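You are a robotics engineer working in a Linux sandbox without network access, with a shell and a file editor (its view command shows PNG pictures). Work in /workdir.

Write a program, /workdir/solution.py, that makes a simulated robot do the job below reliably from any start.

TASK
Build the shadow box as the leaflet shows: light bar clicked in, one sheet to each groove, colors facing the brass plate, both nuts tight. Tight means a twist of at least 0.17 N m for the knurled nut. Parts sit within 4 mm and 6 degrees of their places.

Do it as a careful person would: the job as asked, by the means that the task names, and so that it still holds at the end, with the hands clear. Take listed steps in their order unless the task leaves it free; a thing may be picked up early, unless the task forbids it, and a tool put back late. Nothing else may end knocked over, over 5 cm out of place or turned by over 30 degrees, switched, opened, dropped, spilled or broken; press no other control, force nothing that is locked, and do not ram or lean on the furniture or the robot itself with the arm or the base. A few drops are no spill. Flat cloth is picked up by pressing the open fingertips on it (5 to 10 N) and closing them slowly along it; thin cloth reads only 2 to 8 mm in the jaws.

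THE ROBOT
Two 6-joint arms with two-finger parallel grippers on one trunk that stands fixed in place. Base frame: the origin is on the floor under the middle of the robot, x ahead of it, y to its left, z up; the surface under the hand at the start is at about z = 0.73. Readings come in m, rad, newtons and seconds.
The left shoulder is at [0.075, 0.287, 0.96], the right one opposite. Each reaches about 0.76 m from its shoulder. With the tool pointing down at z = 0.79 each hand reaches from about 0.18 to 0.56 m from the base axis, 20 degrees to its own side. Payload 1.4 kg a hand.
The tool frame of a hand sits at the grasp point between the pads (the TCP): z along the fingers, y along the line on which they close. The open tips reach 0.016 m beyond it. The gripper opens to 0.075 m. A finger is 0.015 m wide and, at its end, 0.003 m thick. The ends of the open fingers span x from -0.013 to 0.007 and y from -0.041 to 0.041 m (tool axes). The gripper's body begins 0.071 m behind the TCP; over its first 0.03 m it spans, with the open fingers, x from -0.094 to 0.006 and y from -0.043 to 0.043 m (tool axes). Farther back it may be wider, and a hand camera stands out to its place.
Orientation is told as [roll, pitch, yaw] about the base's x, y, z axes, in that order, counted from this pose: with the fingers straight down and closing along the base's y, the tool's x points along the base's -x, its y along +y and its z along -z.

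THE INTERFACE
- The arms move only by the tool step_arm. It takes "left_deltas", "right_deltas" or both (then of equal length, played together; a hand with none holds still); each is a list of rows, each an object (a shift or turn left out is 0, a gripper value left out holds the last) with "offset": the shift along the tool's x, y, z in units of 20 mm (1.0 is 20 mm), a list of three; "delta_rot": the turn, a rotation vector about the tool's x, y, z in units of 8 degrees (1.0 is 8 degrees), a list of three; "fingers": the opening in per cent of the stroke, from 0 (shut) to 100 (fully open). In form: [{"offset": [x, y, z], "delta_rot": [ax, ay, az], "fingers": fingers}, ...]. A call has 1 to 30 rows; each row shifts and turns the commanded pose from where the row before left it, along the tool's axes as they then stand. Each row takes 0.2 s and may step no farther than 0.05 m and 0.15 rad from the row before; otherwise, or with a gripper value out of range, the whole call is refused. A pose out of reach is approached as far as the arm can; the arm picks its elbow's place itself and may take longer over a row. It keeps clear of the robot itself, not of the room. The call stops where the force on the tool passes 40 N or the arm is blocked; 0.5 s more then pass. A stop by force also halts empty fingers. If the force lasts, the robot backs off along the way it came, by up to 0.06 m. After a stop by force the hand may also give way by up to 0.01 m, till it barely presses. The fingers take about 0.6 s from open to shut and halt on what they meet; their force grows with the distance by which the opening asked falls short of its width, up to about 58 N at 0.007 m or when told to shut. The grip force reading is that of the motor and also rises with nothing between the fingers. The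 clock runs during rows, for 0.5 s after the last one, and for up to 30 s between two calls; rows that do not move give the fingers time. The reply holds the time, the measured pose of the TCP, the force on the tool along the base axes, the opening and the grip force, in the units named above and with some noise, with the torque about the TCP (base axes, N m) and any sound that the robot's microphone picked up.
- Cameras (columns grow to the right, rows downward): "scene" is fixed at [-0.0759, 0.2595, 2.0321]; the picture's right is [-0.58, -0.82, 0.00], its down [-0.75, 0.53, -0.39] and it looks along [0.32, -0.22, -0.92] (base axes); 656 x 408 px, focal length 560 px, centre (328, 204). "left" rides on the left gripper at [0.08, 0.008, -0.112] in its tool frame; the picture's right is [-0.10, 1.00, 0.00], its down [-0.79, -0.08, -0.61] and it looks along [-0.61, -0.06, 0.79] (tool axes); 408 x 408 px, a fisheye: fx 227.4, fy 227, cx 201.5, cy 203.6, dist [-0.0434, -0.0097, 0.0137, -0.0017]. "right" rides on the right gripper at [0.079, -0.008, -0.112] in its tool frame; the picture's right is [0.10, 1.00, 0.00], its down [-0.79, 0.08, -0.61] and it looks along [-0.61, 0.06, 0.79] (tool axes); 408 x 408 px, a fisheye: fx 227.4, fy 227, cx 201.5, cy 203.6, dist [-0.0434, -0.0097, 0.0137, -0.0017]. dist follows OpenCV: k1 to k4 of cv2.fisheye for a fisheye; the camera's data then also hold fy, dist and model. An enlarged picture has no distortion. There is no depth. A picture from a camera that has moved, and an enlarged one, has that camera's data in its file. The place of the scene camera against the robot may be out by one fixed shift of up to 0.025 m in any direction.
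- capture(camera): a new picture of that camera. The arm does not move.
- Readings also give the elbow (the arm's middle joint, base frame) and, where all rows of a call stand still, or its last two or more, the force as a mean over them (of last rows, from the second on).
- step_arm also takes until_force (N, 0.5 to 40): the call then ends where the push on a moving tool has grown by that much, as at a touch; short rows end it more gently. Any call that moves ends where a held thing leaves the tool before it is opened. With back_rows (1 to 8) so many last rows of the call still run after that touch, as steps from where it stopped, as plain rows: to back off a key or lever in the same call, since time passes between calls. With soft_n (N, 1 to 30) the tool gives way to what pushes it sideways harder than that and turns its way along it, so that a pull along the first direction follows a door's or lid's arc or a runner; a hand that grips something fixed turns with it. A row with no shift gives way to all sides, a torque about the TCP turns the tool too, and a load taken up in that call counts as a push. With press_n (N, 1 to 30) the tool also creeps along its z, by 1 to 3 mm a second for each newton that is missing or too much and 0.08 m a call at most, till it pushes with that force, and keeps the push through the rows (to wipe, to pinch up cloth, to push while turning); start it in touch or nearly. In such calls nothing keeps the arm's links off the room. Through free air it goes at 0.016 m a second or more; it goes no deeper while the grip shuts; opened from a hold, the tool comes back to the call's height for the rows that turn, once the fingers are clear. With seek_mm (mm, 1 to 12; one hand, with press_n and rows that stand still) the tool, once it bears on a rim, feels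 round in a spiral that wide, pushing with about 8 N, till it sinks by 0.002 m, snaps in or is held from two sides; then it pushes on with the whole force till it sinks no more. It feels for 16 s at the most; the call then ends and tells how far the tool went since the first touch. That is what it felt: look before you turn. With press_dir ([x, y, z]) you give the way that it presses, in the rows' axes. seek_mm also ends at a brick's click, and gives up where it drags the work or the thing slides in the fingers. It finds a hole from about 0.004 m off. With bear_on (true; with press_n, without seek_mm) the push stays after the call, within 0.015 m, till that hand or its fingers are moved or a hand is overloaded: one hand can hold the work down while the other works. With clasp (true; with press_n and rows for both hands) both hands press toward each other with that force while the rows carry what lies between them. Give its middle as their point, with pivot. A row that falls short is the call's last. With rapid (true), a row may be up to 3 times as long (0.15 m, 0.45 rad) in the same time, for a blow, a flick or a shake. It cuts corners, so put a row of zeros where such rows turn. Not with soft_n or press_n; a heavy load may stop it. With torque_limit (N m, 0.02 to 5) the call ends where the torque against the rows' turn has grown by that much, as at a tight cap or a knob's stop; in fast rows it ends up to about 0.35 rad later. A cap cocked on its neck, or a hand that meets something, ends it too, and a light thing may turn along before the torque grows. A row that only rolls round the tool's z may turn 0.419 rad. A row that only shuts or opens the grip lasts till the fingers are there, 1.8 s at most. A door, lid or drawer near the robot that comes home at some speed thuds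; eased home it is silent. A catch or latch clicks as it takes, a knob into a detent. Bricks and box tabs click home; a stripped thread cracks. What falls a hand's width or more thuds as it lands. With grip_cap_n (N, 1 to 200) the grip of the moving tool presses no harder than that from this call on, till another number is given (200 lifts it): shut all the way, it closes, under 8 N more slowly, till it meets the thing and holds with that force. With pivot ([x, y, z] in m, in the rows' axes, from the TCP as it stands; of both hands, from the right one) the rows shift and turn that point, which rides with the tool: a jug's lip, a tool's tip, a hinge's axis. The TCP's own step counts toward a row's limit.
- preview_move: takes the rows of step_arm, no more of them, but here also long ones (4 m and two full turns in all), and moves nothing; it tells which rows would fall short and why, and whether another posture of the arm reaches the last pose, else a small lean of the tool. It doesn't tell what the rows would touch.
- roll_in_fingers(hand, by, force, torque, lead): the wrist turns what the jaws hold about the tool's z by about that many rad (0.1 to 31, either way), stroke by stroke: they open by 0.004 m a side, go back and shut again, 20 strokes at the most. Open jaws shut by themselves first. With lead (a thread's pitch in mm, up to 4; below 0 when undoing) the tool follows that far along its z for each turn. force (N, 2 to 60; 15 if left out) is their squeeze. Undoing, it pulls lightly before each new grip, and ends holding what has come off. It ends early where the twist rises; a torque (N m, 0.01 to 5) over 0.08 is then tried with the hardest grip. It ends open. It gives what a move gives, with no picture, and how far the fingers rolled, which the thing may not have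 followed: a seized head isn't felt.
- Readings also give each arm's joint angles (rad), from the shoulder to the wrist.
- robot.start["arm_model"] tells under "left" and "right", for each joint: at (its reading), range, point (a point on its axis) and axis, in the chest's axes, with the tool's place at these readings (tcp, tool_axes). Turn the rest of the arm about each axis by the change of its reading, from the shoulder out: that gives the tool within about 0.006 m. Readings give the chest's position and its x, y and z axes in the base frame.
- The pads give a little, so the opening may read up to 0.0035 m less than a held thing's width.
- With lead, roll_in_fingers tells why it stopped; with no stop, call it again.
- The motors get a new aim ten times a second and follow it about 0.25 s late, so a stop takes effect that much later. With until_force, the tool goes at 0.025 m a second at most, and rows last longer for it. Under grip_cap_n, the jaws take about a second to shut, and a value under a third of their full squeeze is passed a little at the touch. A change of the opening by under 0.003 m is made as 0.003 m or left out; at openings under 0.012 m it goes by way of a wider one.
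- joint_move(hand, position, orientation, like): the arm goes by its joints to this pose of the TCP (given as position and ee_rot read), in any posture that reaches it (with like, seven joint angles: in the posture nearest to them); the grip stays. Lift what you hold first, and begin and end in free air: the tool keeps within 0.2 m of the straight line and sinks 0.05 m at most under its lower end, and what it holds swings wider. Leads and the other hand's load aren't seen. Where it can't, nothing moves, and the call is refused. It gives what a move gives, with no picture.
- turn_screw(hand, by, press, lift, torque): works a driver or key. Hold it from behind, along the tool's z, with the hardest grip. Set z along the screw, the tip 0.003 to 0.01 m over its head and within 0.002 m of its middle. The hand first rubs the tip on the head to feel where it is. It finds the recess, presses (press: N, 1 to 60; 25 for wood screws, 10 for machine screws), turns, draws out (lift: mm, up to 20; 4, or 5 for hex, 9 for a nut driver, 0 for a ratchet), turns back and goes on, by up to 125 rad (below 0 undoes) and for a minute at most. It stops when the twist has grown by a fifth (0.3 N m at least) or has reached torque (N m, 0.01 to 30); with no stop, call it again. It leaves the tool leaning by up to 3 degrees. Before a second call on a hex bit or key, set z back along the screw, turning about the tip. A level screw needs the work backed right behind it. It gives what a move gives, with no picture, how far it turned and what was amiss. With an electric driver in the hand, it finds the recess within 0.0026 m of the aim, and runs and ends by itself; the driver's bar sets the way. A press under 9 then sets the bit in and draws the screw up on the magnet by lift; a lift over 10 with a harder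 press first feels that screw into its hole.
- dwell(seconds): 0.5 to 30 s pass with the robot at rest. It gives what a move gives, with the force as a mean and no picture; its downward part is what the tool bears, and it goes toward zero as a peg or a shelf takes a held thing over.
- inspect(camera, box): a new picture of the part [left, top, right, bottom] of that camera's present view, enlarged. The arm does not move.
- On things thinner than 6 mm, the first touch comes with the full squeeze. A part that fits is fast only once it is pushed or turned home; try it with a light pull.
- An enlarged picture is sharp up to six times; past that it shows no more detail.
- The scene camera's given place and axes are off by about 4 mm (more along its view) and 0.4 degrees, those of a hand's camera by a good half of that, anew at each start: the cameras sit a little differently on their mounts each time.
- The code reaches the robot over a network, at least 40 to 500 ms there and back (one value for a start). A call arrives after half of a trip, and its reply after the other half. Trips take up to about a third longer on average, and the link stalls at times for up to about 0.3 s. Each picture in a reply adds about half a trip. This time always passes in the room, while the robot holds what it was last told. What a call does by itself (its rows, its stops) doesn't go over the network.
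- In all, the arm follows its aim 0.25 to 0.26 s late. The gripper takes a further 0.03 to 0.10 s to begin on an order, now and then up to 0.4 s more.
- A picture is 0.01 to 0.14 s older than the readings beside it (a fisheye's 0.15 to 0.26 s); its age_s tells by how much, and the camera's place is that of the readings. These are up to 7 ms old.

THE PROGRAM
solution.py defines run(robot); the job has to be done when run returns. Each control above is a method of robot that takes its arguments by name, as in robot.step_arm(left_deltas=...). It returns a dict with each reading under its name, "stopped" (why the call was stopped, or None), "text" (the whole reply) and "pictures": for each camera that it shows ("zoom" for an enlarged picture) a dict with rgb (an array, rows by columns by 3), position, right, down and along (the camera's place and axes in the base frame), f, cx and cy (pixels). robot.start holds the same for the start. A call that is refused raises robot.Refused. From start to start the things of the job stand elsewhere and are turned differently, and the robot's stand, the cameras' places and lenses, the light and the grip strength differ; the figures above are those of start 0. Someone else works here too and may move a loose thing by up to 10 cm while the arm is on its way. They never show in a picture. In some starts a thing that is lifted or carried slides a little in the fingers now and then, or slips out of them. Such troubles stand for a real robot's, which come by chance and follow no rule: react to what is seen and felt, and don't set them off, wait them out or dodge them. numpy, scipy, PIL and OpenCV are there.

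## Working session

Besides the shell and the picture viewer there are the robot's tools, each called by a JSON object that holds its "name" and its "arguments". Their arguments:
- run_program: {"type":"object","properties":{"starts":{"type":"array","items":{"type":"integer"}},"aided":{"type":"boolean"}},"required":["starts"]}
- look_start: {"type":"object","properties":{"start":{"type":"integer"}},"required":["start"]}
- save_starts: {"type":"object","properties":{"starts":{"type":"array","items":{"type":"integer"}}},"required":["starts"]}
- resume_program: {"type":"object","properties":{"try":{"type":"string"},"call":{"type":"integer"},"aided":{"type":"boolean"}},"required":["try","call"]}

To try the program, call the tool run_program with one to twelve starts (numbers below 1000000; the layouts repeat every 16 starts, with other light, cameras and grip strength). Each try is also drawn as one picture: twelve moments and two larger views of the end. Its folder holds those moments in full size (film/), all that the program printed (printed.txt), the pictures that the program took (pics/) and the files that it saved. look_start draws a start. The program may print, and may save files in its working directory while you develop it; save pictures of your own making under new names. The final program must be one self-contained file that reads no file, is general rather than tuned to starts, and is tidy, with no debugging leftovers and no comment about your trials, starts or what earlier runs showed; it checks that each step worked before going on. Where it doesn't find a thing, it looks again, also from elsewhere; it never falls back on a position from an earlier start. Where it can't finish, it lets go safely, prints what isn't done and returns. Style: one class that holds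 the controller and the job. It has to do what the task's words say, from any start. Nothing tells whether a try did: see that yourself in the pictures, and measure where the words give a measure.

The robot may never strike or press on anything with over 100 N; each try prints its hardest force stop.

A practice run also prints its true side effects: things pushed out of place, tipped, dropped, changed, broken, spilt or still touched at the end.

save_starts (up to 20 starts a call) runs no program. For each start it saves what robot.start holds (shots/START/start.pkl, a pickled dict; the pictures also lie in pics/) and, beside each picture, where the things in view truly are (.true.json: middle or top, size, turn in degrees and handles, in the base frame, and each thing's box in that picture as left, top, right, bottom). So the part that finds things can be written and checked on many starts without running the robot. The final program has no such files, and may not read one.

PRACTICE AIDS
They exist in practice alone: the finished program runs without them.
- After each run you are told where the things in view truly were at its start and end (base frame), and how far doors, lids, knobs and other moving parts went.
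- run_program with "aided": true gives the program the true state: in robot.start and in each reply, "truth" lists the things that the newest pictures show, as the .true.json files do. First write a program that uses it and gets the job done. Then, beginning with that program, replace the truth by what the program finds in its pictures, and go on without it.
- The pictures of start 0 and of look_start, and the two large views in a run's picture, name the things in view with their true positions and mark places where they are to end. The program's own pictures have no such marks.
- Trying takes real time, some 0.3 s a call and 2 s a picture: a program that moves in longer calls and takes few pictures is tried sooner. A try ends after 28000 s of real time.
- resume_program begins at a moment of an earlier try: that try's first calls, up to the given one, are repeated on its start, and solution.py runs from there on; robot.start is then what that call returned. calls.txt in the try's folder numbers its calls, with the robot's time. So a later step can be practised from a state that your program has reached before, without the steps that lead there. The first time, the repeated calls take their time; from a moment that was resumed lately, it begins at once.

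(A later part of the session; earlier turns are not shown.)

```bash
cd /workdir; cat src/d_filter.py src/e_motion.py
```

```text
# ---------------------------------------------------------------- the job

# An arm's errors: joint zeros, sag per N m, its base, its camera's mount, and what is left.
ZERO, SAG, BASE, MOUNT, REST = (slice(6 * k, 6 * k + 6) for k in range(5))
REST_SPREAD = np.repeat([0.7 * MM, 0.2 * DEG], 3)
ARM_SPREAD = np.r_[np.array([1, 1, 1, 2.5, 2.5, 2.5]) * DEG,
                   np.array([0.01, 0.1, 0.15, 0.6, 0.6, 0.01]) * DEG,
                   np.repeat([5 * MM, 0.6 * DEG], 3),
                   np.repeat([2 * MM, 0.25 * DEG], 3),
                   REST_SPREAD]
ARM_STRAY = ARM_SPREAD * np.repeat([0.1, 0.1, 0.1, 0, 2], 6)
# What makes an arm lag its aim, in the order of lag_terms.
OFFSET, WEIGHT = slice(6, 12), slice(14, 15)
LAG_SPREAD = np.r_[np.full(6, 0.3), np.repeat([1.5 * MM, 0.25 * DEG], 3), 0.04, 0.04, 0.5]
LAG_DRIFT = np.r_[np.full(6, 0.02), np.repeat([0.5 * MM, 0.1 * DEG], 3), 0.005, 0.005, 0.02]
# The shares of a shape's edges that a picture has to show: to follow it, and to find it anew.
FOUND, LIKELY, SURE, CLEAR = 0.48, 0.56, 0.7, 0.75
# A nut's pitch, the twist that makes it tight, what the joints add to that, and the push on it.
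PITCH, TIGHT, WRIST_FRICTION, BEARING = 1 * MM, 0.17, 0.16, 10
AIM_SCATTER = np.repeat([0.5 * MM, 0.13 * DEG], 3)


def spread(x=0.05, y=0.05, z=0.05, roll=0.02, pitch=0.02, yaw=0.02):
    """Standard deviations of a pose, from millimetres and degrees."""
    return np.array([x * MM, y * MM, z * MM, roll * DEG, pitch * DEG, yaw * DEG])


class Setback(Exception):
    """A step has not worked; lost names the parts that may not be where they are thought to be."""

    def __init__(self, message, *lost):
        super().__init__(message)
        self.lost = lost


class ShadowBoxJob:
    def __init__(self, robot):
        self.robot = robot
        self.rng = np.random.default_rng(0)
        self.parts = {}
        self.furniture = list(FURNITURE)
        self.slid = dict.fromkeys(HANDS, 0.0)
        self.arms = {hand: SimpleNamespace(index=30 * k, errors=np.zeros(30), joints=None)
                     for k, hand in enumerate(HANDS)}
        self.covariance = np.diag(np.tile(ARM_SPREAD, 2) ** 2)
        self.note(robot.start)
        self.lenses = {hand: robot.start["pictures"][hand] for hand in HANDS}
        for hand, arm in self.arms.items():
            arm.mount = inverse(arm.read) @ self.given_camera(self.lenses[hand])
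            self.stand(arm)
            arm.lag, arm.trust = np.r_[np.ones(6), np.zeros(9)], np.diag(LAG_SPREAD ** 2)
        self.list_parts()

    # ------------------------------------------------------------ the model of the scene

    def list_parts(self):
        """Enters all parts, with the place where the search for each is to begin."""
        self.put("plinth", spot(0.38, 0, TABLE), spread(), form=PLINTH)
        for hand, form, racks in zip(HANDS, (PAPER_TRAY, WOOD_TRAY), (PAPER_RACKS, WOOD_RACKS)):
            beside = spot(0.39, 0.3 * HANDS[hand], TABLE, -np.pi / 2)
            self.put(TRAYS[hand], beside, spread(), form=form)
            for name, rack in zip(RACKED[hand], racks):
                self.put(name, spot(*np.array(rack) * MM, TRAY_FLOOR),
                         spread(2, 0.5, 0.2, 2.5, 0.1, 0.5), TRAYS[hand], SHEET)
        for hand, rack in zip(HANDS, SIDE_RACKS):
            self.put(hand + " side", spot(*np.array(rack) * MM, TRAY_FLOOR),
                     spread(1, 3, 0.2, 0.2, 1.5, 1), "paper tray", SIDE)
        for name, form in LOOSE.items():
            self.put(name, spot(z=TRAY_FLOOR), spread(), "wood tray", form)
        self.missing, self.strayed, self.toppled = {*BASES, *LOOSE}, set(), set()

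    def note(self, reply):
        """Takes in the readings; the farther an arm has gone, the less its last sight holds."""
        self.reply = reply
        for hand, arm in self.arms.items():
            angles = Rotation.from_euler("xyz", reply[hand + "_ee_rot"]).as_matrix()
            arm.read = frame(reply[hand + "_position"], angles @ DOWN)
            arm.gap = reply[hand + "_finger_gap"]
            arm.force = np.array(reply[hand + "_force"])
            joints = solve(hand, arm.read)
            if arm.joints is not None:
                self.fade(arm, np.exp(-0.01 - np.linalg.norm(joints - arm.joints) / 0.8))
            arm.joints = joints

    def fade(self, arm, kept):
        rest = np.arange(30)[REST] + arm.index
        arm.errors[REST] *= kept
        self.covariance[rest] *= kept
        self.covariance[:, rest] *= kept
        self.covariance[rest, rest] += REST_SPREAD ** 2 * (1 - kept ** 2)

    @staticmethod
    def given_camera(picture):
        axes = np.array([picture["right"], picture["down"], picture["along"]]).T
        return frame(picture["position"], Rotation.from_matrix(axes).as_matrix())

    def put(self, name, pose, doubt, parent=None, form=None):
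        """Enters a part anew, at a pose in its parent's frame: a part, a hand or the room."""
        if name not in self.parts:
            self.parts[name] = SimpleNamespace(index=len(self.covariance), form=form)
            self.covariance = np.pad(self.covariance, (0, 6))
        part = self.parts[name]
        part.pose, part.parent = pose, parent
        own = np.arange(6) + part.index
        self.covariance[own] = self.covariance[:, own] = 0
        self.loosen(name, doubt)

    def loosen(self, name, doubt):
        """Adds doubt to a part's pose, in its own axes set level or, if held, in the tool's."""
        part, up = self.parts[name], self.where(name)[2, :3]
        level = spin(unit(np.cross(Z, up)) * np.arccos(up[2].clip(-1, 1)))
        modes = adjoint(inverse(part.pose) if part.parent in HANDS else level) * doubt
        own = slice(part.index, part.index + 6)
        self.covariance[own, own] += modes @ modes.T

    def true_tool(self, hand, joints):
        """Where the tool truly is at these readings, and how that follows from the errors."""
        arm, base = self.arms[hand], frame(shoulder(hand))
        torques = gravity_torques(*chain(hand, joints))
        points, axes, tool = chain(hand, joints + arm.errors[ZERO] + arm.errors[SAG] * torques)
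        tool = base @ nudge(arm.errors[BASE]) @ inverse(base) @ tool @ nudge(arm.errors[REST])
        slopes = np.zeros((6, len(self.covariance)))
        own = slopes[:, arm.index:arm.index + 30]
        own[:, ZERO] = np.c_[np.cross(points, axes), axes].T
        own[:, SAG] = own[:, ZERO] * torques
        own[:, BASE], own[:, REST] = adjoint(base), adjoint(tool)
        return tool, slopes

    def locate(self, name):
        """Pose of a part or a tool in the room, with its slopes along the filter's state."""
        if name is None:
            return np.eye(4), np.zeros((6, len(self.covariance)))
        if name in self.arms:
            return self.true_tool(name, self.arms[name].joints)
        part = self.parts[name]
        pose, slopes = self.locate(part.parent)
        pose = pose @ part.pose
        slopes[:, part.index:part.index + 6] = adjoint(pose)
        return pose, slopes

    def where(self, name):
        return self.locate(name)[0]

    def camera(self, hand):
        arm = self.arms[hand]
        pose, slopes = self.locate(hand)
        pose = pose @ arm.mount @ nudge(arm.errors[MOUNT])
        slopes[:, arm.index:arm.index + 30][:, MOUNT] = adjoint(pose)
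        return pose, slopes

    def state(self):
        return ({hand: arm.errors.copy() for hand, arm in self.arms.items()},
                {name: part.pose for name, part in self.parts.items()})

    def set_state(self, state, change):
        for hand, arm in self.arms.items():
            arm.errors = state[0][hand] + change[arm.index:arm.index + 30]
        for name, part in self.parts.items():
            part.pose = state[1][name] @ nudge(change[part.index:part.index + 6])

    # ------------------------------------------------------------ seeing

    def photo(self, hand, points=None, margin=8):
        """A picture from a hand, enlarged about these points if any are given."""
        if points is None:
            picture = self.robot.capture(camera=hand)["pictures"][hand]
        else:
            lens = self.lenses[hand]
            pixels = project(lens, carry(inverse(self.camera(hand)[0]), points))
            size = np.array(lens["rgb"].shape[1::-1])
            pixels = pixels.clip(0.08 * size, 0.92 * size)
            middle = (pixels.min(0) + pixels.max(0)) / 2
            half = np.maximum(np.ptp(pixels, axis=0) / 2 + margin, 30)
            box = np.clip([middle - half, middle + half], 0.04 * size, 0.96 * size).astype(int)
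            picture = self.robot.inspect(camera=hand, box=box.ravel().tolist())["pictures"]["zoom"]
        return self.develop(hand, picture)

    def develop(self, hand, picture):
        smooth = cv2.GaussianBlur(picture["rgb"].astype(np.float32), (0, 0), 0.6)
        grain = np.median(np.linalg.norm(smooth[:, 1:] - smooth[:, :-1], axis=2))
        return dict(picture, hand=hand, smooth=smooth, grain=0.5 * grain + 0.3)

    def in_sight(self, points, eye, gone=None):
        """Which points no part and no hand hides."""
        seen = np.ones(len(points), bool)
        for name, form in self.things().items():
            back = inverse(self.where(name))
            own, own_eye = carry(back, points), carry(back, eye)
            for planes in form.planes * (name != gone):
                seen[seen] = ~screened(own[seen], own_eye, planes)
        return seen

    def colours_at(self, picture, name, spots):
        """The colours of those spots on a part that a picture shows."""
        camera, points = self.camera(picture["hand"])[0], carry(self.where(name), spots)
        pixels = project(picture, carry(inverse(camera), points))
        shown = self.in_sight(points, camera[:3, 3]) & in_picture(picture, pixels)
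        return pick(picture["smooth"], pixels[None])[0, shown]

    def marks_on(self, picture, names):
        """Points along the parts' edges, and how surely the picture should show each."""
        camera = self.camera(picture["hand"])[0]
        found = []
        for number, name in enumerate(names):
            pose, edges = self.where(name), self.things()[name].edges
            to_camera = inverse(camera) @ pose
            rays = unit(inverse(to_camera)[:3, 3] - edges[:, :3])
            facing = np.c_[(edges[:, 6:9] * rays).sum(1), (edges[:, 9:12] * rays).sum(1)]
            outline = facing.prod(1) < 0
            shown = outline | (facing.min(1) > 0) & (edges[:, 12] == 0)
            ends = project(picture, carry(to_camera, edges[:, :6].reshape(-1, 2, 3)))
            lengths = np.linalg.norm(ends[:, 1] - ends[:, 0], axis=1)
            counts = np.round(np.minimum(lengths / 5, 150) + 0.15).astype(int) * shown
            which = np.repeat(np.arange(len(edges)), counts)
            rank = np.arange(len(which)) - (np.cumsum(counts) - counts)[which]
            share = (rank + 0.5) / counts[which]
            edges, course = edges[which], edges[which, 3:6] - edges[which, :3]
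            own = edges[:, :3] + share[:, None] * course
            found.append(np.c_[carry(pose, own), own, unit(course), edges[:, 6:9] + edges[:, 9:12],
                               edges[:, 13] * outline[which], np.full(len(own), number)])
        table = np.vstack(found)
        ahead = carry(inverse(camera), table[:, :3])
        table = table[in_picture(picture, project(picture, ahead)) & (ahead[:, 2] > 0.01)]
        table = table[self.in_sight(table[:, :3], camera[:3, 3])]
        return SimpleNamespace(own=table[:, 3:6], course=table[:, 6:9], outward=table[:, 9:12],
                               tone=table[:, 12], part=table[:, 13].astype(int), names=names,
                               due=np.where(behind_trunk(table[:, :3], camera[:3, 3]), 0.35, 1))

    def lay(self, picture, marks):
        """Lays the marks over the picture; slopes tells how the state shifts them crosswise."""
        camera, camera_slopes = self.camera(picture["hand"])
        count = len(marks.own)
        marks.pixels, marks.normals = np.zeros((2, count, 2))
        marks.tones, marks.scales = np.zeros((2, count))
        marks.slopes = np.zeros((count, len(self.covariance)))
        for number, name in enumerate(marks.names):
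            mine = marks.part == number
            pose, slopes = self.locate(name)
            points = carry(pose, marks.own[mine])
            pixels = project(picture, carry(inverse(camera), points))
            flow = np.stack([project(picture, carry(inverse(camera), points + 1e-5 * axis)) - pixels
                             for axis in np.eye(3)], axis=2) / 1e-5
            normals = unit(np.einsum("nij,nj->ni", flow, marks.course[mine] @ pose[:3, :3].T))
            normals = normals[:, ::-1] * (-1, 1)
            pull = np.einsum("ni,nij->nj", normals, flow)
            outward = (pull * (marks.outward[mine] @ pose[:3, :3].T)).sum(1)
            marks.pixels[mine], marks.normals[mine] = pixels, normals
            marks.tones[mine] = marks.tone[mine] * np.sign(outward)
            marks.scales[mine] = np.linalg.norm(pull, axis=1)
            marks.slopes[mine] = np.c_[pull, np.cross(points, pull)] @ (slopes - camera_slopes)

    def match(self, picture, names):
        """Fits the named parts to a picture and returns the fit, without taking it over."""
        start, change = self.state(), np.zeros(len(self.covariance))
        values, vectors = np.linalg.eigh(self.covariance)
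        root = vectors * np.sqrt(values.clip(0))
        fit = SimpleNamespace(start=start, change=change, covariance=self.covariance, quality=0.0,
                              first=0.0, likeness=0.0, evidence=-np.inf)
        marks = self.marks_on(picture, names)
        if len(marks.own) < 30:
            return fit
        self.lay(picture, marks)
        modes = marks.slopes @ root
        reach = int(min(3 * np.sqrt((modes ** 2).sum(1).max()) + 4, 90))
        _, sizes, ways = np.linalg.svd(modes, full_matrices=False)
        ways = ways[sizes > 0.5 * np.sqrt(len(modes))][:8]
        white = np.zeros(len(root))
        if len(ways):
            few = slice(None, None, len(modes) // 500 + 1)
            strength = edge_profiles(picture, marks, reach)[0]
            white = likeliest_shift(strength[few], modes[few] @ ways.T, self.rng) @ ways
        for number, slack in enumerate((3.0, 2.0, 1.5, 1.0, 1.0)):
            self.set_state(start, root @ white)
            if number in (0, 2):
                marks = self.marks_on(picture, names)
            if len(marks.own) < 30:
                self.set_state(start, change)
                return fit
            self.lay(picture, marks)
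            noise = np.hypot(0.35, 0.12 * MM * marks.scales)
            profiles = edge_profiles(picture, marks, 7)
            offsets, strength = nearest_edges(*profiles, 3 * slack * noise[:, None])
            modes, step = marks.slopes @ root, np.zeros(len(root))
            for _ in range(3):
                misses = (offsets - modes @ step) / (slack * noise)
                weights = strength / (1 + misses ** 2 / 2) ** 2 / (2.5 * noise) ** 2
                information = np.eye(len(root)) + modes.T @ (modes * weights[:, None])
                step = np.linalg.solve(information, modes.T @ (weights * offsets) - white)
            white = white + step
        misses = (offsets - modes @ step) / noise
        marks.hits = np.minimum(2 * strength, 1) * np.exp(-misses ** 2 / 4.5)
        fit.change, fit.covariance = root @ white, root @ np.linalg.solve(information, root.T)
        fit.first = shown_share(marks, marks.part == 0, 2, 4)
        fit.quality = min(shown_share(marks, marks.part >= 0), fit.first,
                          shown_share(marks, marks.part > 0, 10, 10) + 0.1)
        fit.likeness = min(fit.quality, all_round(marks))
        form = self.things()[names[0]]
        if names[0] in self.strayed and form.colour == WALNUT:
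            wood = likeness(self.colours_at(picture, names[0], form.skin), WALNUT)
            fit.likeness = min(fit.likeness, 0.4 + wood.sum() / (len(wood) + 1))
        fit.evidence = (marks.hits - 0.4 * marks.due).sum()
        self.set_state(start, change)
        return fit

    def adopt(self, fit):
        self.set_state(fit.start, fit.change)
        self.covariance = (fit.covariance + fit.covariance.T) / 2

    def match_astray(self, picture, names, strays=(), swing=0):
        """Like match, but for an arm and parts that are farther off, or a load that has swung."""
        state, covariance = self.state(), self.covariance.copy()
        own = np.arange(30) + self.arms[picture["hand"]].index
        self.covariance[own, own] += ARM_STRAY ** 2
        for name, doubt in strays:
            self.loosen(name, doubt)
        if swing:
            part = self.parts[names[0]]
            part.pose = swivel(TIP, Y * swing * DEG) @ part.pose
        fit = self.match(picture, names)
        self.set_state(state, 0 * fit.change)
        self.covariance = covariance
        return fit

    def see(self, picture, *names, strays=()):
        """Updates the model if the parts are in a picture; strays tell how they may be off."""
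        best = self.match(picture, names)
        held = bool(strays) and names[0] in self.load("left") + self.load("right")
        guesses = [([], 0)] + [([stray], 0) for stray in strays]
        if held:
            guesses += [(strays[:1], way * swing) for swing in (7, 14, 21, 28) for way in both(1)]
        for stray, swing in guesses:
            if best.first < SURE if swing else best.quality < CLEAR:
                fit = self.match_astray(picture, names, stray, swing)
                best = fit if fit.quality > best.quality + 0.05 else best
        if best.quality >= FOUND:
            self.adopt(best)
        return best.quality >= FOUND

    def outline(self, name, margin=0.0):
        corners = carry(self.where(name), self.parts[name].form.corners)
        return np.vstack(corners + margin * COMPASS[:, None])

    def look(self, hand, *names, about=None, strays=()):
        """Takes an enlarged picture of parts and tells if they were found in it."""
        picture = self.photo(hand, self.outline(names[0], 0.015) if about is None else about)
        return self.see(picture, *names, strays=strays)

    def sight_fingers(self, hand):
        """The fingertips show how the camera sits on its mount."""
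        self.grip(hand, 0.03)
        tips = carry(self.where(hand), [(0, -0.025, 0.016), (0, 0.025, -0.02)])
        self.look(hand, hand, about=tips)

    # ------------------------------------------------------------ moving

    def joints_for(self, hand, pose):
        """The readings at which the tool truly stands at this pose."""
        errors, base = self.arms[hand].errors, frame(shoulder(hand))
        plain = base @ inverse(base @ nudge(errors[BASE])) @ pose @ inverse(nudge(errors[REST]))
        joints = solve(hand, plain) - errors[ZERO]
        return joints - errors[SAG] * gravity_torques(*chain(hand, joints))

    def posture(self, hand, pose):
        """Like joints_for; at the wrist's limit the tool leans about its tips or load's foot."""
        feet = [self.parts[name].pose[:3, 3] for name in self.load(hand)]
        pivot = carry(pose, [*feet, TIP][0])
        axis = unit(np.cross(pose[:3, 3] - shoulder(hand), Z))
        for lean in np.arange(0, 10, 0.2) * DEG:
            joints = self.joints_for(hand, swivel(pivot, axis * lean) @ pose)
            if joints[3] < JOINT_HIGH[3] - 0.035:
                break
        if joint_room(joints) < -0.1:
            raise Setback(f"the {hand} arm does not reach there")
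        return joints

    def reaches(self, hand, pose, room):
        return joint_room(self.joints_for(hand, pose)) > room

    def first_reached(self, hand, poses, room):
        return next((pose for pose in poses if self.reaches(hand, pose, room)), poses[-1])

    def rows_to(self, hand, aim):
        arm = self.arms[hand]
        step = twist_of(inverse(arm.aim) @ aim)
        count = int(max(np.linalg.norm(step[:3]) / 0.049, np.linalg.norm(step[3:]) / 0.148)) + 1
        arm.aim = aim
        return [{"offset": list(turn(-step[3:] * k / count) @ step[:3] / count / 0.02),
                 "delta_rot": list(step[3:] / count / (8 * DEG))} for k in range(count)]

    def play(self, hand, path, free=True, push=0 * Z, **limits):
        """Passes through joint readings, one a row, leading the soft joints by what they lag."""
        arm, rows = self.arms[hand], []
        start = arm.joints
        pushes = np.linspace(arm.push, push, min(len(path), 3) + 1)[1:]
        if free:
            arm.wish, arm.way = start, np.zeros(6)
        for count, joints in enumerate([*path, path[-1]]):
            arm.way, arm.wish = (arm.way + (joints - arm.wish) / 0.002).clip(-1, 1), joints
            arm.push = pushes[min(count, len(pushes) - 1)]
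            give = screws(hand, joints)[:3].T @ arm.push / STIFFNESS
            aim = joints + lag_terms(hand, joints, arm.way, arm.anchor) @ arm.lag + give
            aim = aim.clip(JOINT_LOW - 0.05, JOINT_HIGH - 0.005)
            rows += self.rows_to(hand, chain(hand, aim)[2])
        for k in range(0, len(rows), 30):
            self.note(self.robot.step_arm(**{hand + "_deltas": rows[k:k + 30]}, **limits))
            if self.reply["stopped"] or "out of reach" in self.reply["text"]:
                self.lose_aim(hand)
                reason = self.reply["stopped"] or "out of reach"
                raise Setback(f"the {hand} arm has stopped: {reason}")
        if free:
            if np.linalg.norm((chain(hand, arm.wish)[2] - arm.read)[:3, 3]) > 12 * MM:
                if np.linalg.norm(arm.force) > 8:
                    raise Setback(f"something holds the {hand} arm back")
                arm.trust += np.diag(LAG_SPREAD ** 2)
            self.learn_lag(hand, np.linalg.norm(arm.joints - start))

    def lose_aim(self, hand):
        """The robot has cut a move short, and aims the arm at about where it stands."""
        arm = self.arms[hand]
        self.stand(arm)
        self.unlearn(hand, OFFSET, 0.0, LAG_SPREAD[OFFSET] * np.repeat([2, 4], 3))
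        if not self.reply["stopped"]:
            lag = lag_terms(hand, arm.joints, arm.way, arm.anchor) @ arm.lag
            arm.aim = chain(hand, arm.joints + lag)[2]

    @staticmethod
    def stand(arm):
        arm.aim, arm.anchor, arm.wish = arm.read, arm.read[:3, 3], arm.joints
        arm.way, arm.push = np.zeros(6), np.zeros(3)

    def unlearn(self, hand, terms, value, doubt):
        arm, terms = self.arms[hand], np.arange(len(LAG_SPREAD))[terms]
        arm.lag[terms] = value
        arm.trust[terms] = arm.trust[:, terms] = 0
        arm.trust[terms, terms] = doubt ** 2

    def learn_lag(self, hand, way_gone):
        """Each joint that has just slid shows how far it lags."""
        arm = self.arms[hand]
        moved = np.eye(len(arm.lag))
        moved[OFFSET, OFFSET] = adjoint(frame(arm.anchor - arm.read[:3, 3]))
        arm.lag, arm.trust = moved @ arm.lag, moved @ arm.trust @ moved.T
        arm.anchor = arm.read[:3, 3]
        slid = abs(arm.way) == 1
        terms = lag_terms(hand, arm.joints, arm.way, arm.anchor)[slid]
        surprise = (solve(hand, arm.aim) - arm.joints)[slid] - terms @ arm.lag
        scatter = terms[:, OFFSET] * AIM_SCATTER
        arm.trust += np.diag(LAG_DRIFT ** 2) * (0.2 + min(way_gone / 0.3, 2))
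        noise = scatter @ scatter.T + np.eye(slid.sum()) * 0.0012 ** 2
        expected = terms @ arm.trust @ terms.T + noise
        expected *= max(1, surprise @ np.linalg.solve(expected, surprise) / 15)
        gain = np.linalg.solve(expected, terms @ arm.trust).T
        arm.lag += gain @ surprise
        arm.trust -= gain @ terms @ arm.trust

    def glide(self, hand, *poses, pace=0.012, free=True, **options):
        """Moves the tool along straight lines; in contact it goes on from its last aim."""
        arm, path = self.arms[hand], []
        last = self.true_tool(hand, arm.joints if free else arm.wish)[0]
        for pose in poses:
            step = twist_of(inverse(last) @ pose)
            length = max(np.linalg.norm(step[:3]), 0.25 * np.linalg.norm(step[3:]), 1e-6)
            shares = np.linspace(0, 1, int(length / pace) + 2)[1:]
            if free and pose is poses[-1]:
                easing = 1 - np.array([6, 3, 1.2, 0.3]) * MM / length
                shares = np.union1d(shares, easing[easing > 1 - shares[0]])
            path += [self.posture(hand, between(last, pose, share)) for share in shares]
            last = pose
        self.play(hand, path, free, **options)

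    def swing(self, hand, *postures, pace=0.1):
        """Moves by the joints, starting and ending each leg gently."""
        path = [self.arms[hand].joints]
        for goal in postures:
            count = int(np.linalg.norm(goal - path[-1]) / pace) + 3
            speeds = np.minimum(np.minimum(np.arange(count) + 1, count - np.arange(count)), 3)
            path += list(path[-1] + np.outer(np.cumsum(speeds) / speeds.sum(), goal - path[-1]))
        self.play(hand, path[1:])

    def grip(self, hand, gap, **options):
        rows = [{"fingers": float(np.clip(gap / 0.075 * 100, 0, 100))}]
        self.note(self.robot.step_arm(**{hand + "_deltas": rows}, **options))
        return self.arms[hand].gap
```

```bash
cd /workdir; cat src/f_plan.py src/g_find.py
```

```text
    # ------------------------------------------------------------ keeping clear

    def things(self):
        """The shapes of both hands and of all parts."""
        forms = {hand: hand_shape(round(arm.gap / MM)) for hand, arm in self.arms.items()}
        forms.update({name: part.form for name, part in self.parts.items()
                      if not self.missing & {name, part.parent}})
        return forms

    def load(self, bearer):
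        """The parts that a hand or a part is known to bear."""
        return [name for name, part in self.parts.items()
                if part.parent == bearer and name not in self.missing]

    def gauge(self, hand, gap=None, ignore=(), laden=True):
        """A function that tells how much room the arm has, beyond its doubt, at some readings."""
        other, load = OTHER[hand], self.load(hand)
        links = arm_points(other, self.arms[other].joints)
        fixed = [*self.furniture, *zip(links - GIRTH[:, None], links + GIRTH[:, None])]
        if self.missing & set(BASES):
            fixed.append([(0, -2, 0), (2, 2, TABLE + 0.18)])
        world = [(np.eye(4), np.array(fixed))]
        for name, form in self.things().items():
            if name not in (hand, *load, *ignore):
                growth = np.array([[-0.02], [0.02]]) * (name == other)
                world.append((inverse(self.where(name)), form.boxes + growth))
        body = [hand_shape(round((self.arms[hand].gap if gap is None else gap) / MM)).skin]
        body += [carry(self.parts[name].pose, self.parts[name].form.skin) for name in load if laden]
        body = np.vstack(body)
        margins = np.r_[0.5 * MM + 0.04 * np.linalg.norm(body - TIP, axis=1), GIRTH]

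        def clearance(joints):
            tool = self.true_tool(hand, joints)[0]
            points = np.vstack([carry(tool, body), arm_points(hand, joints)])
            upper_arm = np.linspace(shoulder(hand) - 0.04 * Z, chain(hand, joints)[0][2], 6)
            least = min(0.03, cdist(points[:len(body):5], upper_arm).min() - 0.06)
            for back, boxes in world:
                own = carry(back, points)
                near = outside(own, boxes[:, 0].min(0), boxes[:, 1].max(0)) < margins + least
                if near.any():
                    gaps = outside(own[near, None], boxes[:, 0], boxes[:, 1]).min(1)
                    least = min(least, (gaps - margins[near]).min())
            return least
        return clearance

    def best_pose(self, hand, options, gap=None, ignore=(), spare=0.0):
        """Of options (cost, poses to be reached), the number of the one with the most room."""
        clearance = self.gauge(hand, gap, ignore, laden=False)
        postures = [[self.joints_for(hand, pose) for pose in poses] for _, poses in options]
        costs = [cost + strain(joints) for (cost, _), joints in zip(options, postures)]
        best, least = None, np.inf
        for number in np.argsort(costs):
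            cost = costs[number]
            for joints in postures[number]:
                if cost < least:
                    cost += np.exp((spare - clearance(joints)) / (2 * MM))
            if cost < least:
                best, least = number, cost
        return best, least

    def route(self, hand, goal):
        """Postures that lead to the goal through free air, from a lazily checked road map."""
        start, clearance = self.arms[hand].joints, self.gauge(hand)
        ends = [(chain(hand, joints)[2], clearance(joints)) for joints in (start, goal)]

        def free(joints):
            tool = chain(hand, joints)[2]
            needs = [room + 0.15 * np.linalg.norm(tool[:3, 3] - pose[:3, 3]) for pose, room in ends]
            return clearance(joints) > min(12 * MM, *needs) - 1.5 * MM

        nodes, checked = [start, goal], {}
        for count in (0, 20, 60, 200):
            for share in self.rng.uniform(-0.4, 1.4, count).clip(0, 1):
                pose = chain(hand, start + share * (goal - start))[2]
                pose[:3, 3] += Z * self.rng.uniform(0, 0.16)
                pose[:3, 3] += self.rng.normal(size=3) * self.rng.uniform(0, 0.08)
                joints = solve(hand, pose).clip(JOINT_LOW + 0.05, JOINT_HIGH - 0.05)
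                if free(joints):
                    nodes.append(joints)
            lengths = np.linalg.norm(np.array(nodes)[:, None] - nodes, axis=2) + 0.05
            for _ in range(3 * count + 1):
                for (a, b), passable in checked.items():
                    lengths[a, b] *= passable
                before = dijkstra(lengths, indices=1, return_predecessors=True)[1]
                if before[0] < 0:
                    break
                way = [0]
                while way[-1] != 1:
                    way.append(before[way[-1]])
                for a, b in zip(way, way[1:]):
                    if (a, b) not in checked:
                        steps = np.linspace(nodes[a], nodes[b], int(lengths[a, b] / 0.035) + 2)
                        checked[a, b] = checked[b, a] = all(map(free, self.rng.permutation(steps)))
                    if not checked[a, b]:
                        break
                else:
                    return [nodes[k] for k in way[1:]]
        raise Setback(f"the {hand} arm finds no free way")

    def come_clear(self, hand):
        """Draws a hand that is in among things straight up, as far as it needs and reaches."""
        clearance, start = self.gauge(hand), self.where(hand)
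        for height in np.arange(0, 0.16, 0.01):
            joints = self.posture(hand, lifted(start, height))
            if clearance(joints) > 0 or joint_room(joints) < 0.03:
                break
        if height > 0:
            self.glide(hand, lifted(start, height))

    def travel(self, hand, pose):
        goal = self.posture(hand, pose).clip(JOINT_LOW + 0.02, JOINT_HIGH - 0.02)
        if self.gauge(hand)(goal) < -0.02:
            raise Setback(f"something is in the {hand} arm's way")
        if abs(goal - self.arms[hand].joints).max() > 0.03:
            self.come_clear(hand)
            self.swing(hand, *self.route(hand, goal))

    def park(self, hand):
        side = HANDS[hand]
        self.travel(hand, frame((0.21, 0.44 * side, 1.02), pointing(40 * DEG * side, 10 * DEG)))

    def stand_back(self, hand):
        with suppress(Setback):
            self.park(hand)

    def park_both(self):
        for hand in HANDS:
            self.park(hand)

    def watch(self, hand, points, yaws):
        """Sets a free hand's camera to see some points, facing one of these ways if it can."""
        arm, options = self.arms[hand], []
        self.grip(hand, 0.075)
        tilts, distances = (0, 15, 30, 45), (0.23, 0.29, 0.36)
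        for (rank, yaw), tilt, distance in product(enumerate(yaws), tilts, distances):
            target = arm.mount[:3, 3] + distance * turn(-Y * 22 * DEG) @ Z
            pose = frame(points.mean(0), pointing(yaw * DEG, tilt * DEG)) @ frame(-target)
            if self.reaches(hand, pose, 0):
                eye = carry(pose, arm.mount[:3, 3])
                hidden = np.mean(behind_trunk(points, eye) | ~self.in_sight(points, eye, hand))
                options.append((5 * hidden + 0.1 * rank + 4 * distance - tilt / 100, [pose]))
        for _ in range(min(4, len(options))):
            number, cost = self.best_pose(hand, options, spare=0.012)
            with suppress(Setback):
                if cost < 8:
                    self.travel(hand, options.pop(number)[1][0])
                    return True
        return False

    # ------------------------------------------------------------ finding

    def likely_poses(self, picture, form, rest, middle, reach):
        """Poses of a resting shape within reach of a point that suit a picture, best first."""
        step, back = 1.5 * MM, inverse(self.camera(picture["hand"])[0])
        marks, courses, spots, halo = template(form, rest)
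        span, rim = int(reach / step), int(np.linalg.norm(marks, axis=1).max() / step) + 8
        grid = (np.moveaxis(np.indices([2 * (span + rim) + 1] * 2), 0, -1) - span - rim) * step

        @lru_cache(maxsize=None)
        def layers(height):
            points = np.dstack([grid, np.full(grid.shape[:2], height * MM)]) + middle
            pixels = project(picture, carry(back, points))
            view, shown = pick(picture["smooth"], pixels), in_picture(picture, pixels, 4)
            colour = likeness(view, form.colour) if form.colour else 0
            return [layer * shown for layer in (*edge_fields(view), colour)]

        def mean(points, yaw, kinds=repeat(8)):
            cells = np.round(points @ turn(Z * yaw)[:2].T / step).astype(int) + rim
            return sum(layers(round(z / MM))[kind][i:i + 2 * span:2, j:j + 2 * span:2] / len(points)
                       for (i, j), z, kind in zip(cells, points[:, 2], kinds))

        yaws = np.arange(0, 360, 4) * DEG
        scores = np.array([mean(marks, yaw, np.round((courses + yaw) / np.pi * 8).astype(int) % 8)
                           + mean(spots, yaw) - 0.6 * np.max([mean(side, yaw) for side in halo], 0)
                           for yaw in yaws])
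        while True:
            k, i, j = np.unravel_index(scores.argmax(), scores.shape)
            yield spot(*middle + np.array([2 * i - span, 2 * j - span, 0]) * step, yaws[k]) @ rest
            alike = abs(np.sin(yaws - yaws[k])) * rim * step < 0.04
            scores[alike, max(i - 5, 0):i + 6, max(j - 5, 0):j + 6] = -1

    def suppose(self, hand, name, pose):
        """Enters a part where a hand's camera shows it, so that it shares that camera's error."""
        doubt = spread(7, 7, 6, 5, 5, 5) if name in self.strayed else spread(4, 4, 0.3, yaw=2.5)
        self.put(name, pose, spread(2.5, 12, 0.3, yaw=2.5) if name == "light bar" else doubt)
        camera, slopes = self.camera(hand)
        ray, flow = (pose - camera)[:3, 3], adjoint(frame(-pose[:3, 3])) @ slopes
        mixing, index = np.eye(len(self.covariance)), self.parts[name].index
        shared = np.vstack([flow[:3] - np.outer(ray / ray[2], flow[2]), np.outer(Z, flow[5])])
        mixing[index:index + 6] += adjoint(frame(rotation=pose[:3, :3].T)) @ shared
        self.covariance = mixing @ self.covariance @ mixing.T

    def either_way(self, hand, name, pose):
        """The better fit of a part to a close-up: at this pose, or turned half round.

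        A sheet's outline is the same either way, so it is tried as it is.
        The bar's lamps repeat, so the bar is tried at several places along its length.
        """
        self.suppose(hand, name, pose)
        points, fits = self.outline(name, 0.02), []
        picture, middle = self.photo(hand, points), (points.min(0) + points.max(0)) / 2
        shifts = np.arange(-20, 21, 5) * MM if name == "light bar" else [0]
        for way, shift in product([0] if name in SHEETS else (0, np.pi), shifts):
            self.suppose(hand, name, swivel(middle, Z * way) @ pose @ spot(shift))
            fits.append(self.match(picture, self.woodwork(name)))
        return max(fits, key=lambda fit: fit.evidence)

    def tell_face(self, hand, name, landing):
        """Settles how a fallen sheet lies: its ends as before, and its colour on its front.

        A sheet that is alike on both faces is taken to have its foot toward its landing point.
        """
        picture, pose = self.photo(hand, self.outline(name)), self.where(name)
        faces = tint([SHEETS[name], PAPER if name in RACKED["left"] else SHEETS[name]])
        votes, middle = 0, SHEET.corners.mean(0)
        for side in both(1):
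            colours = self.colours_at(picture, name, SHEET_BORDER * (1, side, 1))
            from_front, from_back = cdist(faces, tint(colours))
            votes += side * np.sign(from_back - from_front).sum()
        if pose[1, 0] > 0:
            pose, votes = pose @ swivel(middle, Z * np.pi), -votes
        if (votes or pose[:3, 2] @ (carry(pose, middle) - landing)) < 0:
            pose = pose @ swivel(middle, X * np.pi)
        self.suppose(hand, name, pose)
        self.see(picture, name)

    def woodwork(self, base, *but):
        """A part with the wooden parts that it bears."""
        return [base] + [name for name in self.load(base)
                         if self.parts[name].form.colour == WALNUT and name not in but]

    def ground(self, name, point):
        """The height of the broad top that a part would stand on at a point, and whose it is."""
        tops = [(TABLE, None)]
        for other, form in self.things().items():
            if name not in BASES and other != name and other in (*BASES, "lid"):
                pose, (low, high) = self.where(other), form.boxes[0]
                if outside(carry(inverse(pose), point)[:2], low[:2], high[:2]) < 0:
                    tops.append((pose[2, 3] + high[2], other))
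        return max(tops, key=lambda top: top[0])

    def taken(self, points, *but):
        """Tells for each point if some other thing is there."""
        return np.any([outside(carry(inverse(self.where(name)), points), *box) < 3 * MM
                       for name, form in self.things().items() if name not in but
                       for box in form.boxes], axis=0)

    def pick_out(self, hand, name, last, reach):
        """Searches a hand's view for a part about its last pose; returns the best fit."""
        form, middle = self.parts[name].form, np.r_[last[:2, 3], self.ground(name, last[:3, 3])[0]]
        picture = self.photo(hand, None if name in BASES else middle + reach * COMPASS)
        guesses = zip(*[self.likely_poses(picture, form, rest, middle, reach)
                        for rest in form.rests])
        settled, fits = lifted(last, middle[2] - carry(last, form.corners)[:, 2].min()), []
        leaning = [lifted(settled, 0.017) @ spin(form.along * angle * DEG)
                   for angle in (-33, 33, -55, 55) if name not in (*BASES, *LOOSE)]
        for poses in islice(linked([[settled, *leaning]], guesses), 11):
            for pose in poses:
                centre = carry(pose, form.boxes[0].mean(0))
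                rise = self.ground(name, centre)[0] - middle[2]
                if name in BASES or not self.taken(centre + rise * Z, name):
                    fits.append(self.either_way(hand, name, lifted(pose, rise)))
            if any(fit.likeness > SURE + 0.1 * (name in self.strayed) for fit in fits):
                break
        return max(fits, key=lambda fit: fit.likeness, default=None)

    def hover(self, hand, point, yaw=90, back=0.03):
        """Holds a hand's camera high over a point, as near as the arm gets."""
        self.park(OTHER[hand])
        self.grip(hand, 0)
        for share, height, tilt in product(np.linspace(0, 0.6, 16), (1.0, 0.96), (-8, 2)):
            axes = pointing(-yaw * DEG * HANDS[hand], tilt * DEG)
            place = np.maximum(point + back * axes[:, 0], (0.25, -1, height))
            pose = frame(place + share * (shoulder(hand) + 0.2 * X - place) * (1, 1, 0), axes)
            if self.reaches(hand, pose, 0.1):
                return self.travel(hand, pose)
        raise Setback(f"the {hand} arm does not reach there")

    def find(self, hand, name):
        """Looks down on a part's last place from several sides, ever more widely."""
        last, pose, parent = self.where(name), self.parts[name].pose, self.parts[name].parent
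        views = (90, 0.03, 0.16), (40, 0.03, 0.18), (90, 0.11, 0.26), (0, 0.05, 0.26)
        for yaw, back, reach in views:
            with suppress(Setback):
                self.hover(hand, last[:3, 3], yaw, back)
            self.missing.discard(name)
            fit = self.pick_out(hand, name, last, reach)
            if fit and fit.likeness > LIKELY:
                self.adopt(fit)
                if name in SHEETS:
                    self.tell_face(hand, name, np.r_[last[:2, 3], TABLE])
                bearer = self.ground(name, self.outline(name).mean(0))[1]
                if bearer in TRAYS.values():
                    tilt = 2 if name in self.strayed else 0.02
                    self.attach(name, bearer, spread(1.5, 1.5, 0.3 + tilt, tilt, tilt, 1))
                self.toppled -= {name}
                self.toppled |= {name} if self.where(name)[2, 2] < 0.97 else set()
                return
            self.put(name, pose, spread(), parent)
            self.missing.add(name)
        raise Setback(f"the {name} is not to be found")

    def find_front(self, hand, name):
        """Looks at a long side of a part, which shows which way it faces."""
        pose, form = self.where(name), self.parts[name].form
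        along, (low, high) = pose[:3, :3] @ form.along, form.boxes[0]
        across, yaw = np.cross(Z, along) @ pose[:3, :3], np.arctan2(along[1], along[0]) / DEG
        spots = [(low + high) / 2 + (high - low) * (a * form.along + b * across)
                 for a in (-0.2, 0, 0.2) for b in both(0.52)]
        yaws = np.c_[fan(yaw - 90, 60), fan(yaw + 90, 60)].ravel()
        if not self.watch(hand, carry(pose, spots), yaws):
            raise Setback(f"the front of the {name} is not to be seen", name)
        self.adopt(self.either_way(hand, name, pose))

    def find_trays(self):
        for hand, tray in TRAYS.items():
            if tray in self.missing:
                self.find(hand, tray)
                for name in LOOSE:
                    if name in self.missing and self.parts[name].parent == tray:
                        with suppress(Setback):
                            self.find(hand, name)

    def nearer_hand(self, name):
        """The hand that is nearer to a part, a free one first."""
        y = self.where(name)[1, 3]
        return min(HANDS, key=lambda hand: len(self.load(hand)) - HANDS[hand] * y)

    def find_plinth(self):
        if "plinth" in self.missing:
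            hand = self.nearer_hand("plinth")
            self.find(hand, "plinth")
            self.find_front(hand, "plinth")
            self.park(hand)

    def calibrate(self, hand):
        """Shows a hand the plinth from two sides, which tells how its arm errs."""
        views = 0
        for yaw in (90, 20, 55, 0):
            self.hover(hand, self.where("plinth")[:3, 3], yaw)
            fits = [self.match(self.photo(hand, self.outline("plinth", margin)), ["plinth"])
                    for margin in (0.05, 0.03, 0.01)]
            fit = max(fits, key=lambda fit: fit.likeness)
            if fit.likeness > LIKELY:
                self.adopt(fit)
            views += self.look(hand, "plinth")
            if views == 2:
                return
        raise Setback(f"the {hand} camera does not see the plinth", "plinth")

    def survey(self):
        """Finds all things, first the plinth, whose clear edges show best how the arms err."""
        for hand in HANDS:
            self.sight_fingers(hand)
            self.park(hand)
        self.find("right", "plinth")
        self.calibrate("right")
        self.calibrate("left")
        self.find_trays()
        x, y, _ = self.middle = np.mean([self.where(tray)[:3, 3] for tray in TRAYS.values()], 0)
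        self.furniture += [box + (x, y, 0) for box in LEAFLET]
        self.park_both()
        self.find_front(self.nearer_hand("plinth"), "plinth")

    def begin(self, name, hand=None):
        """Finds what is missing of the things that a step needs, and parks the other hand."""
        self.find_trays()
        self.find_plinth()
        if name in self.missing:
            self.find(self.nearer_hand(name), name)
        if hand:
            self.park(OTHER[hand])

    def sort_sheets(self, hand):
        """Tells the sheets in a tray apart by their colours."""
        names, misfits = RACKED[hand], []
        borders = np.vstack([carry(self.where(name), SHEET_BORDER) for name in names])
        self.watch(hand, borders, fan(0, 45))
        for name in names:
            picture = self.photo(hand, self.outline(name))
            self.see(picture, name)
            colours = self.colours_at(picture, name, SHEET_BORDER)
            misfits.append([-likeness(colours, SHEETS[other]).sum() for other in names])
        order = linear_sum_assignment(misfits)[1]
        self.parts.update(zip([names[k] for k in order], [self.parts[name] for name in names]))
```

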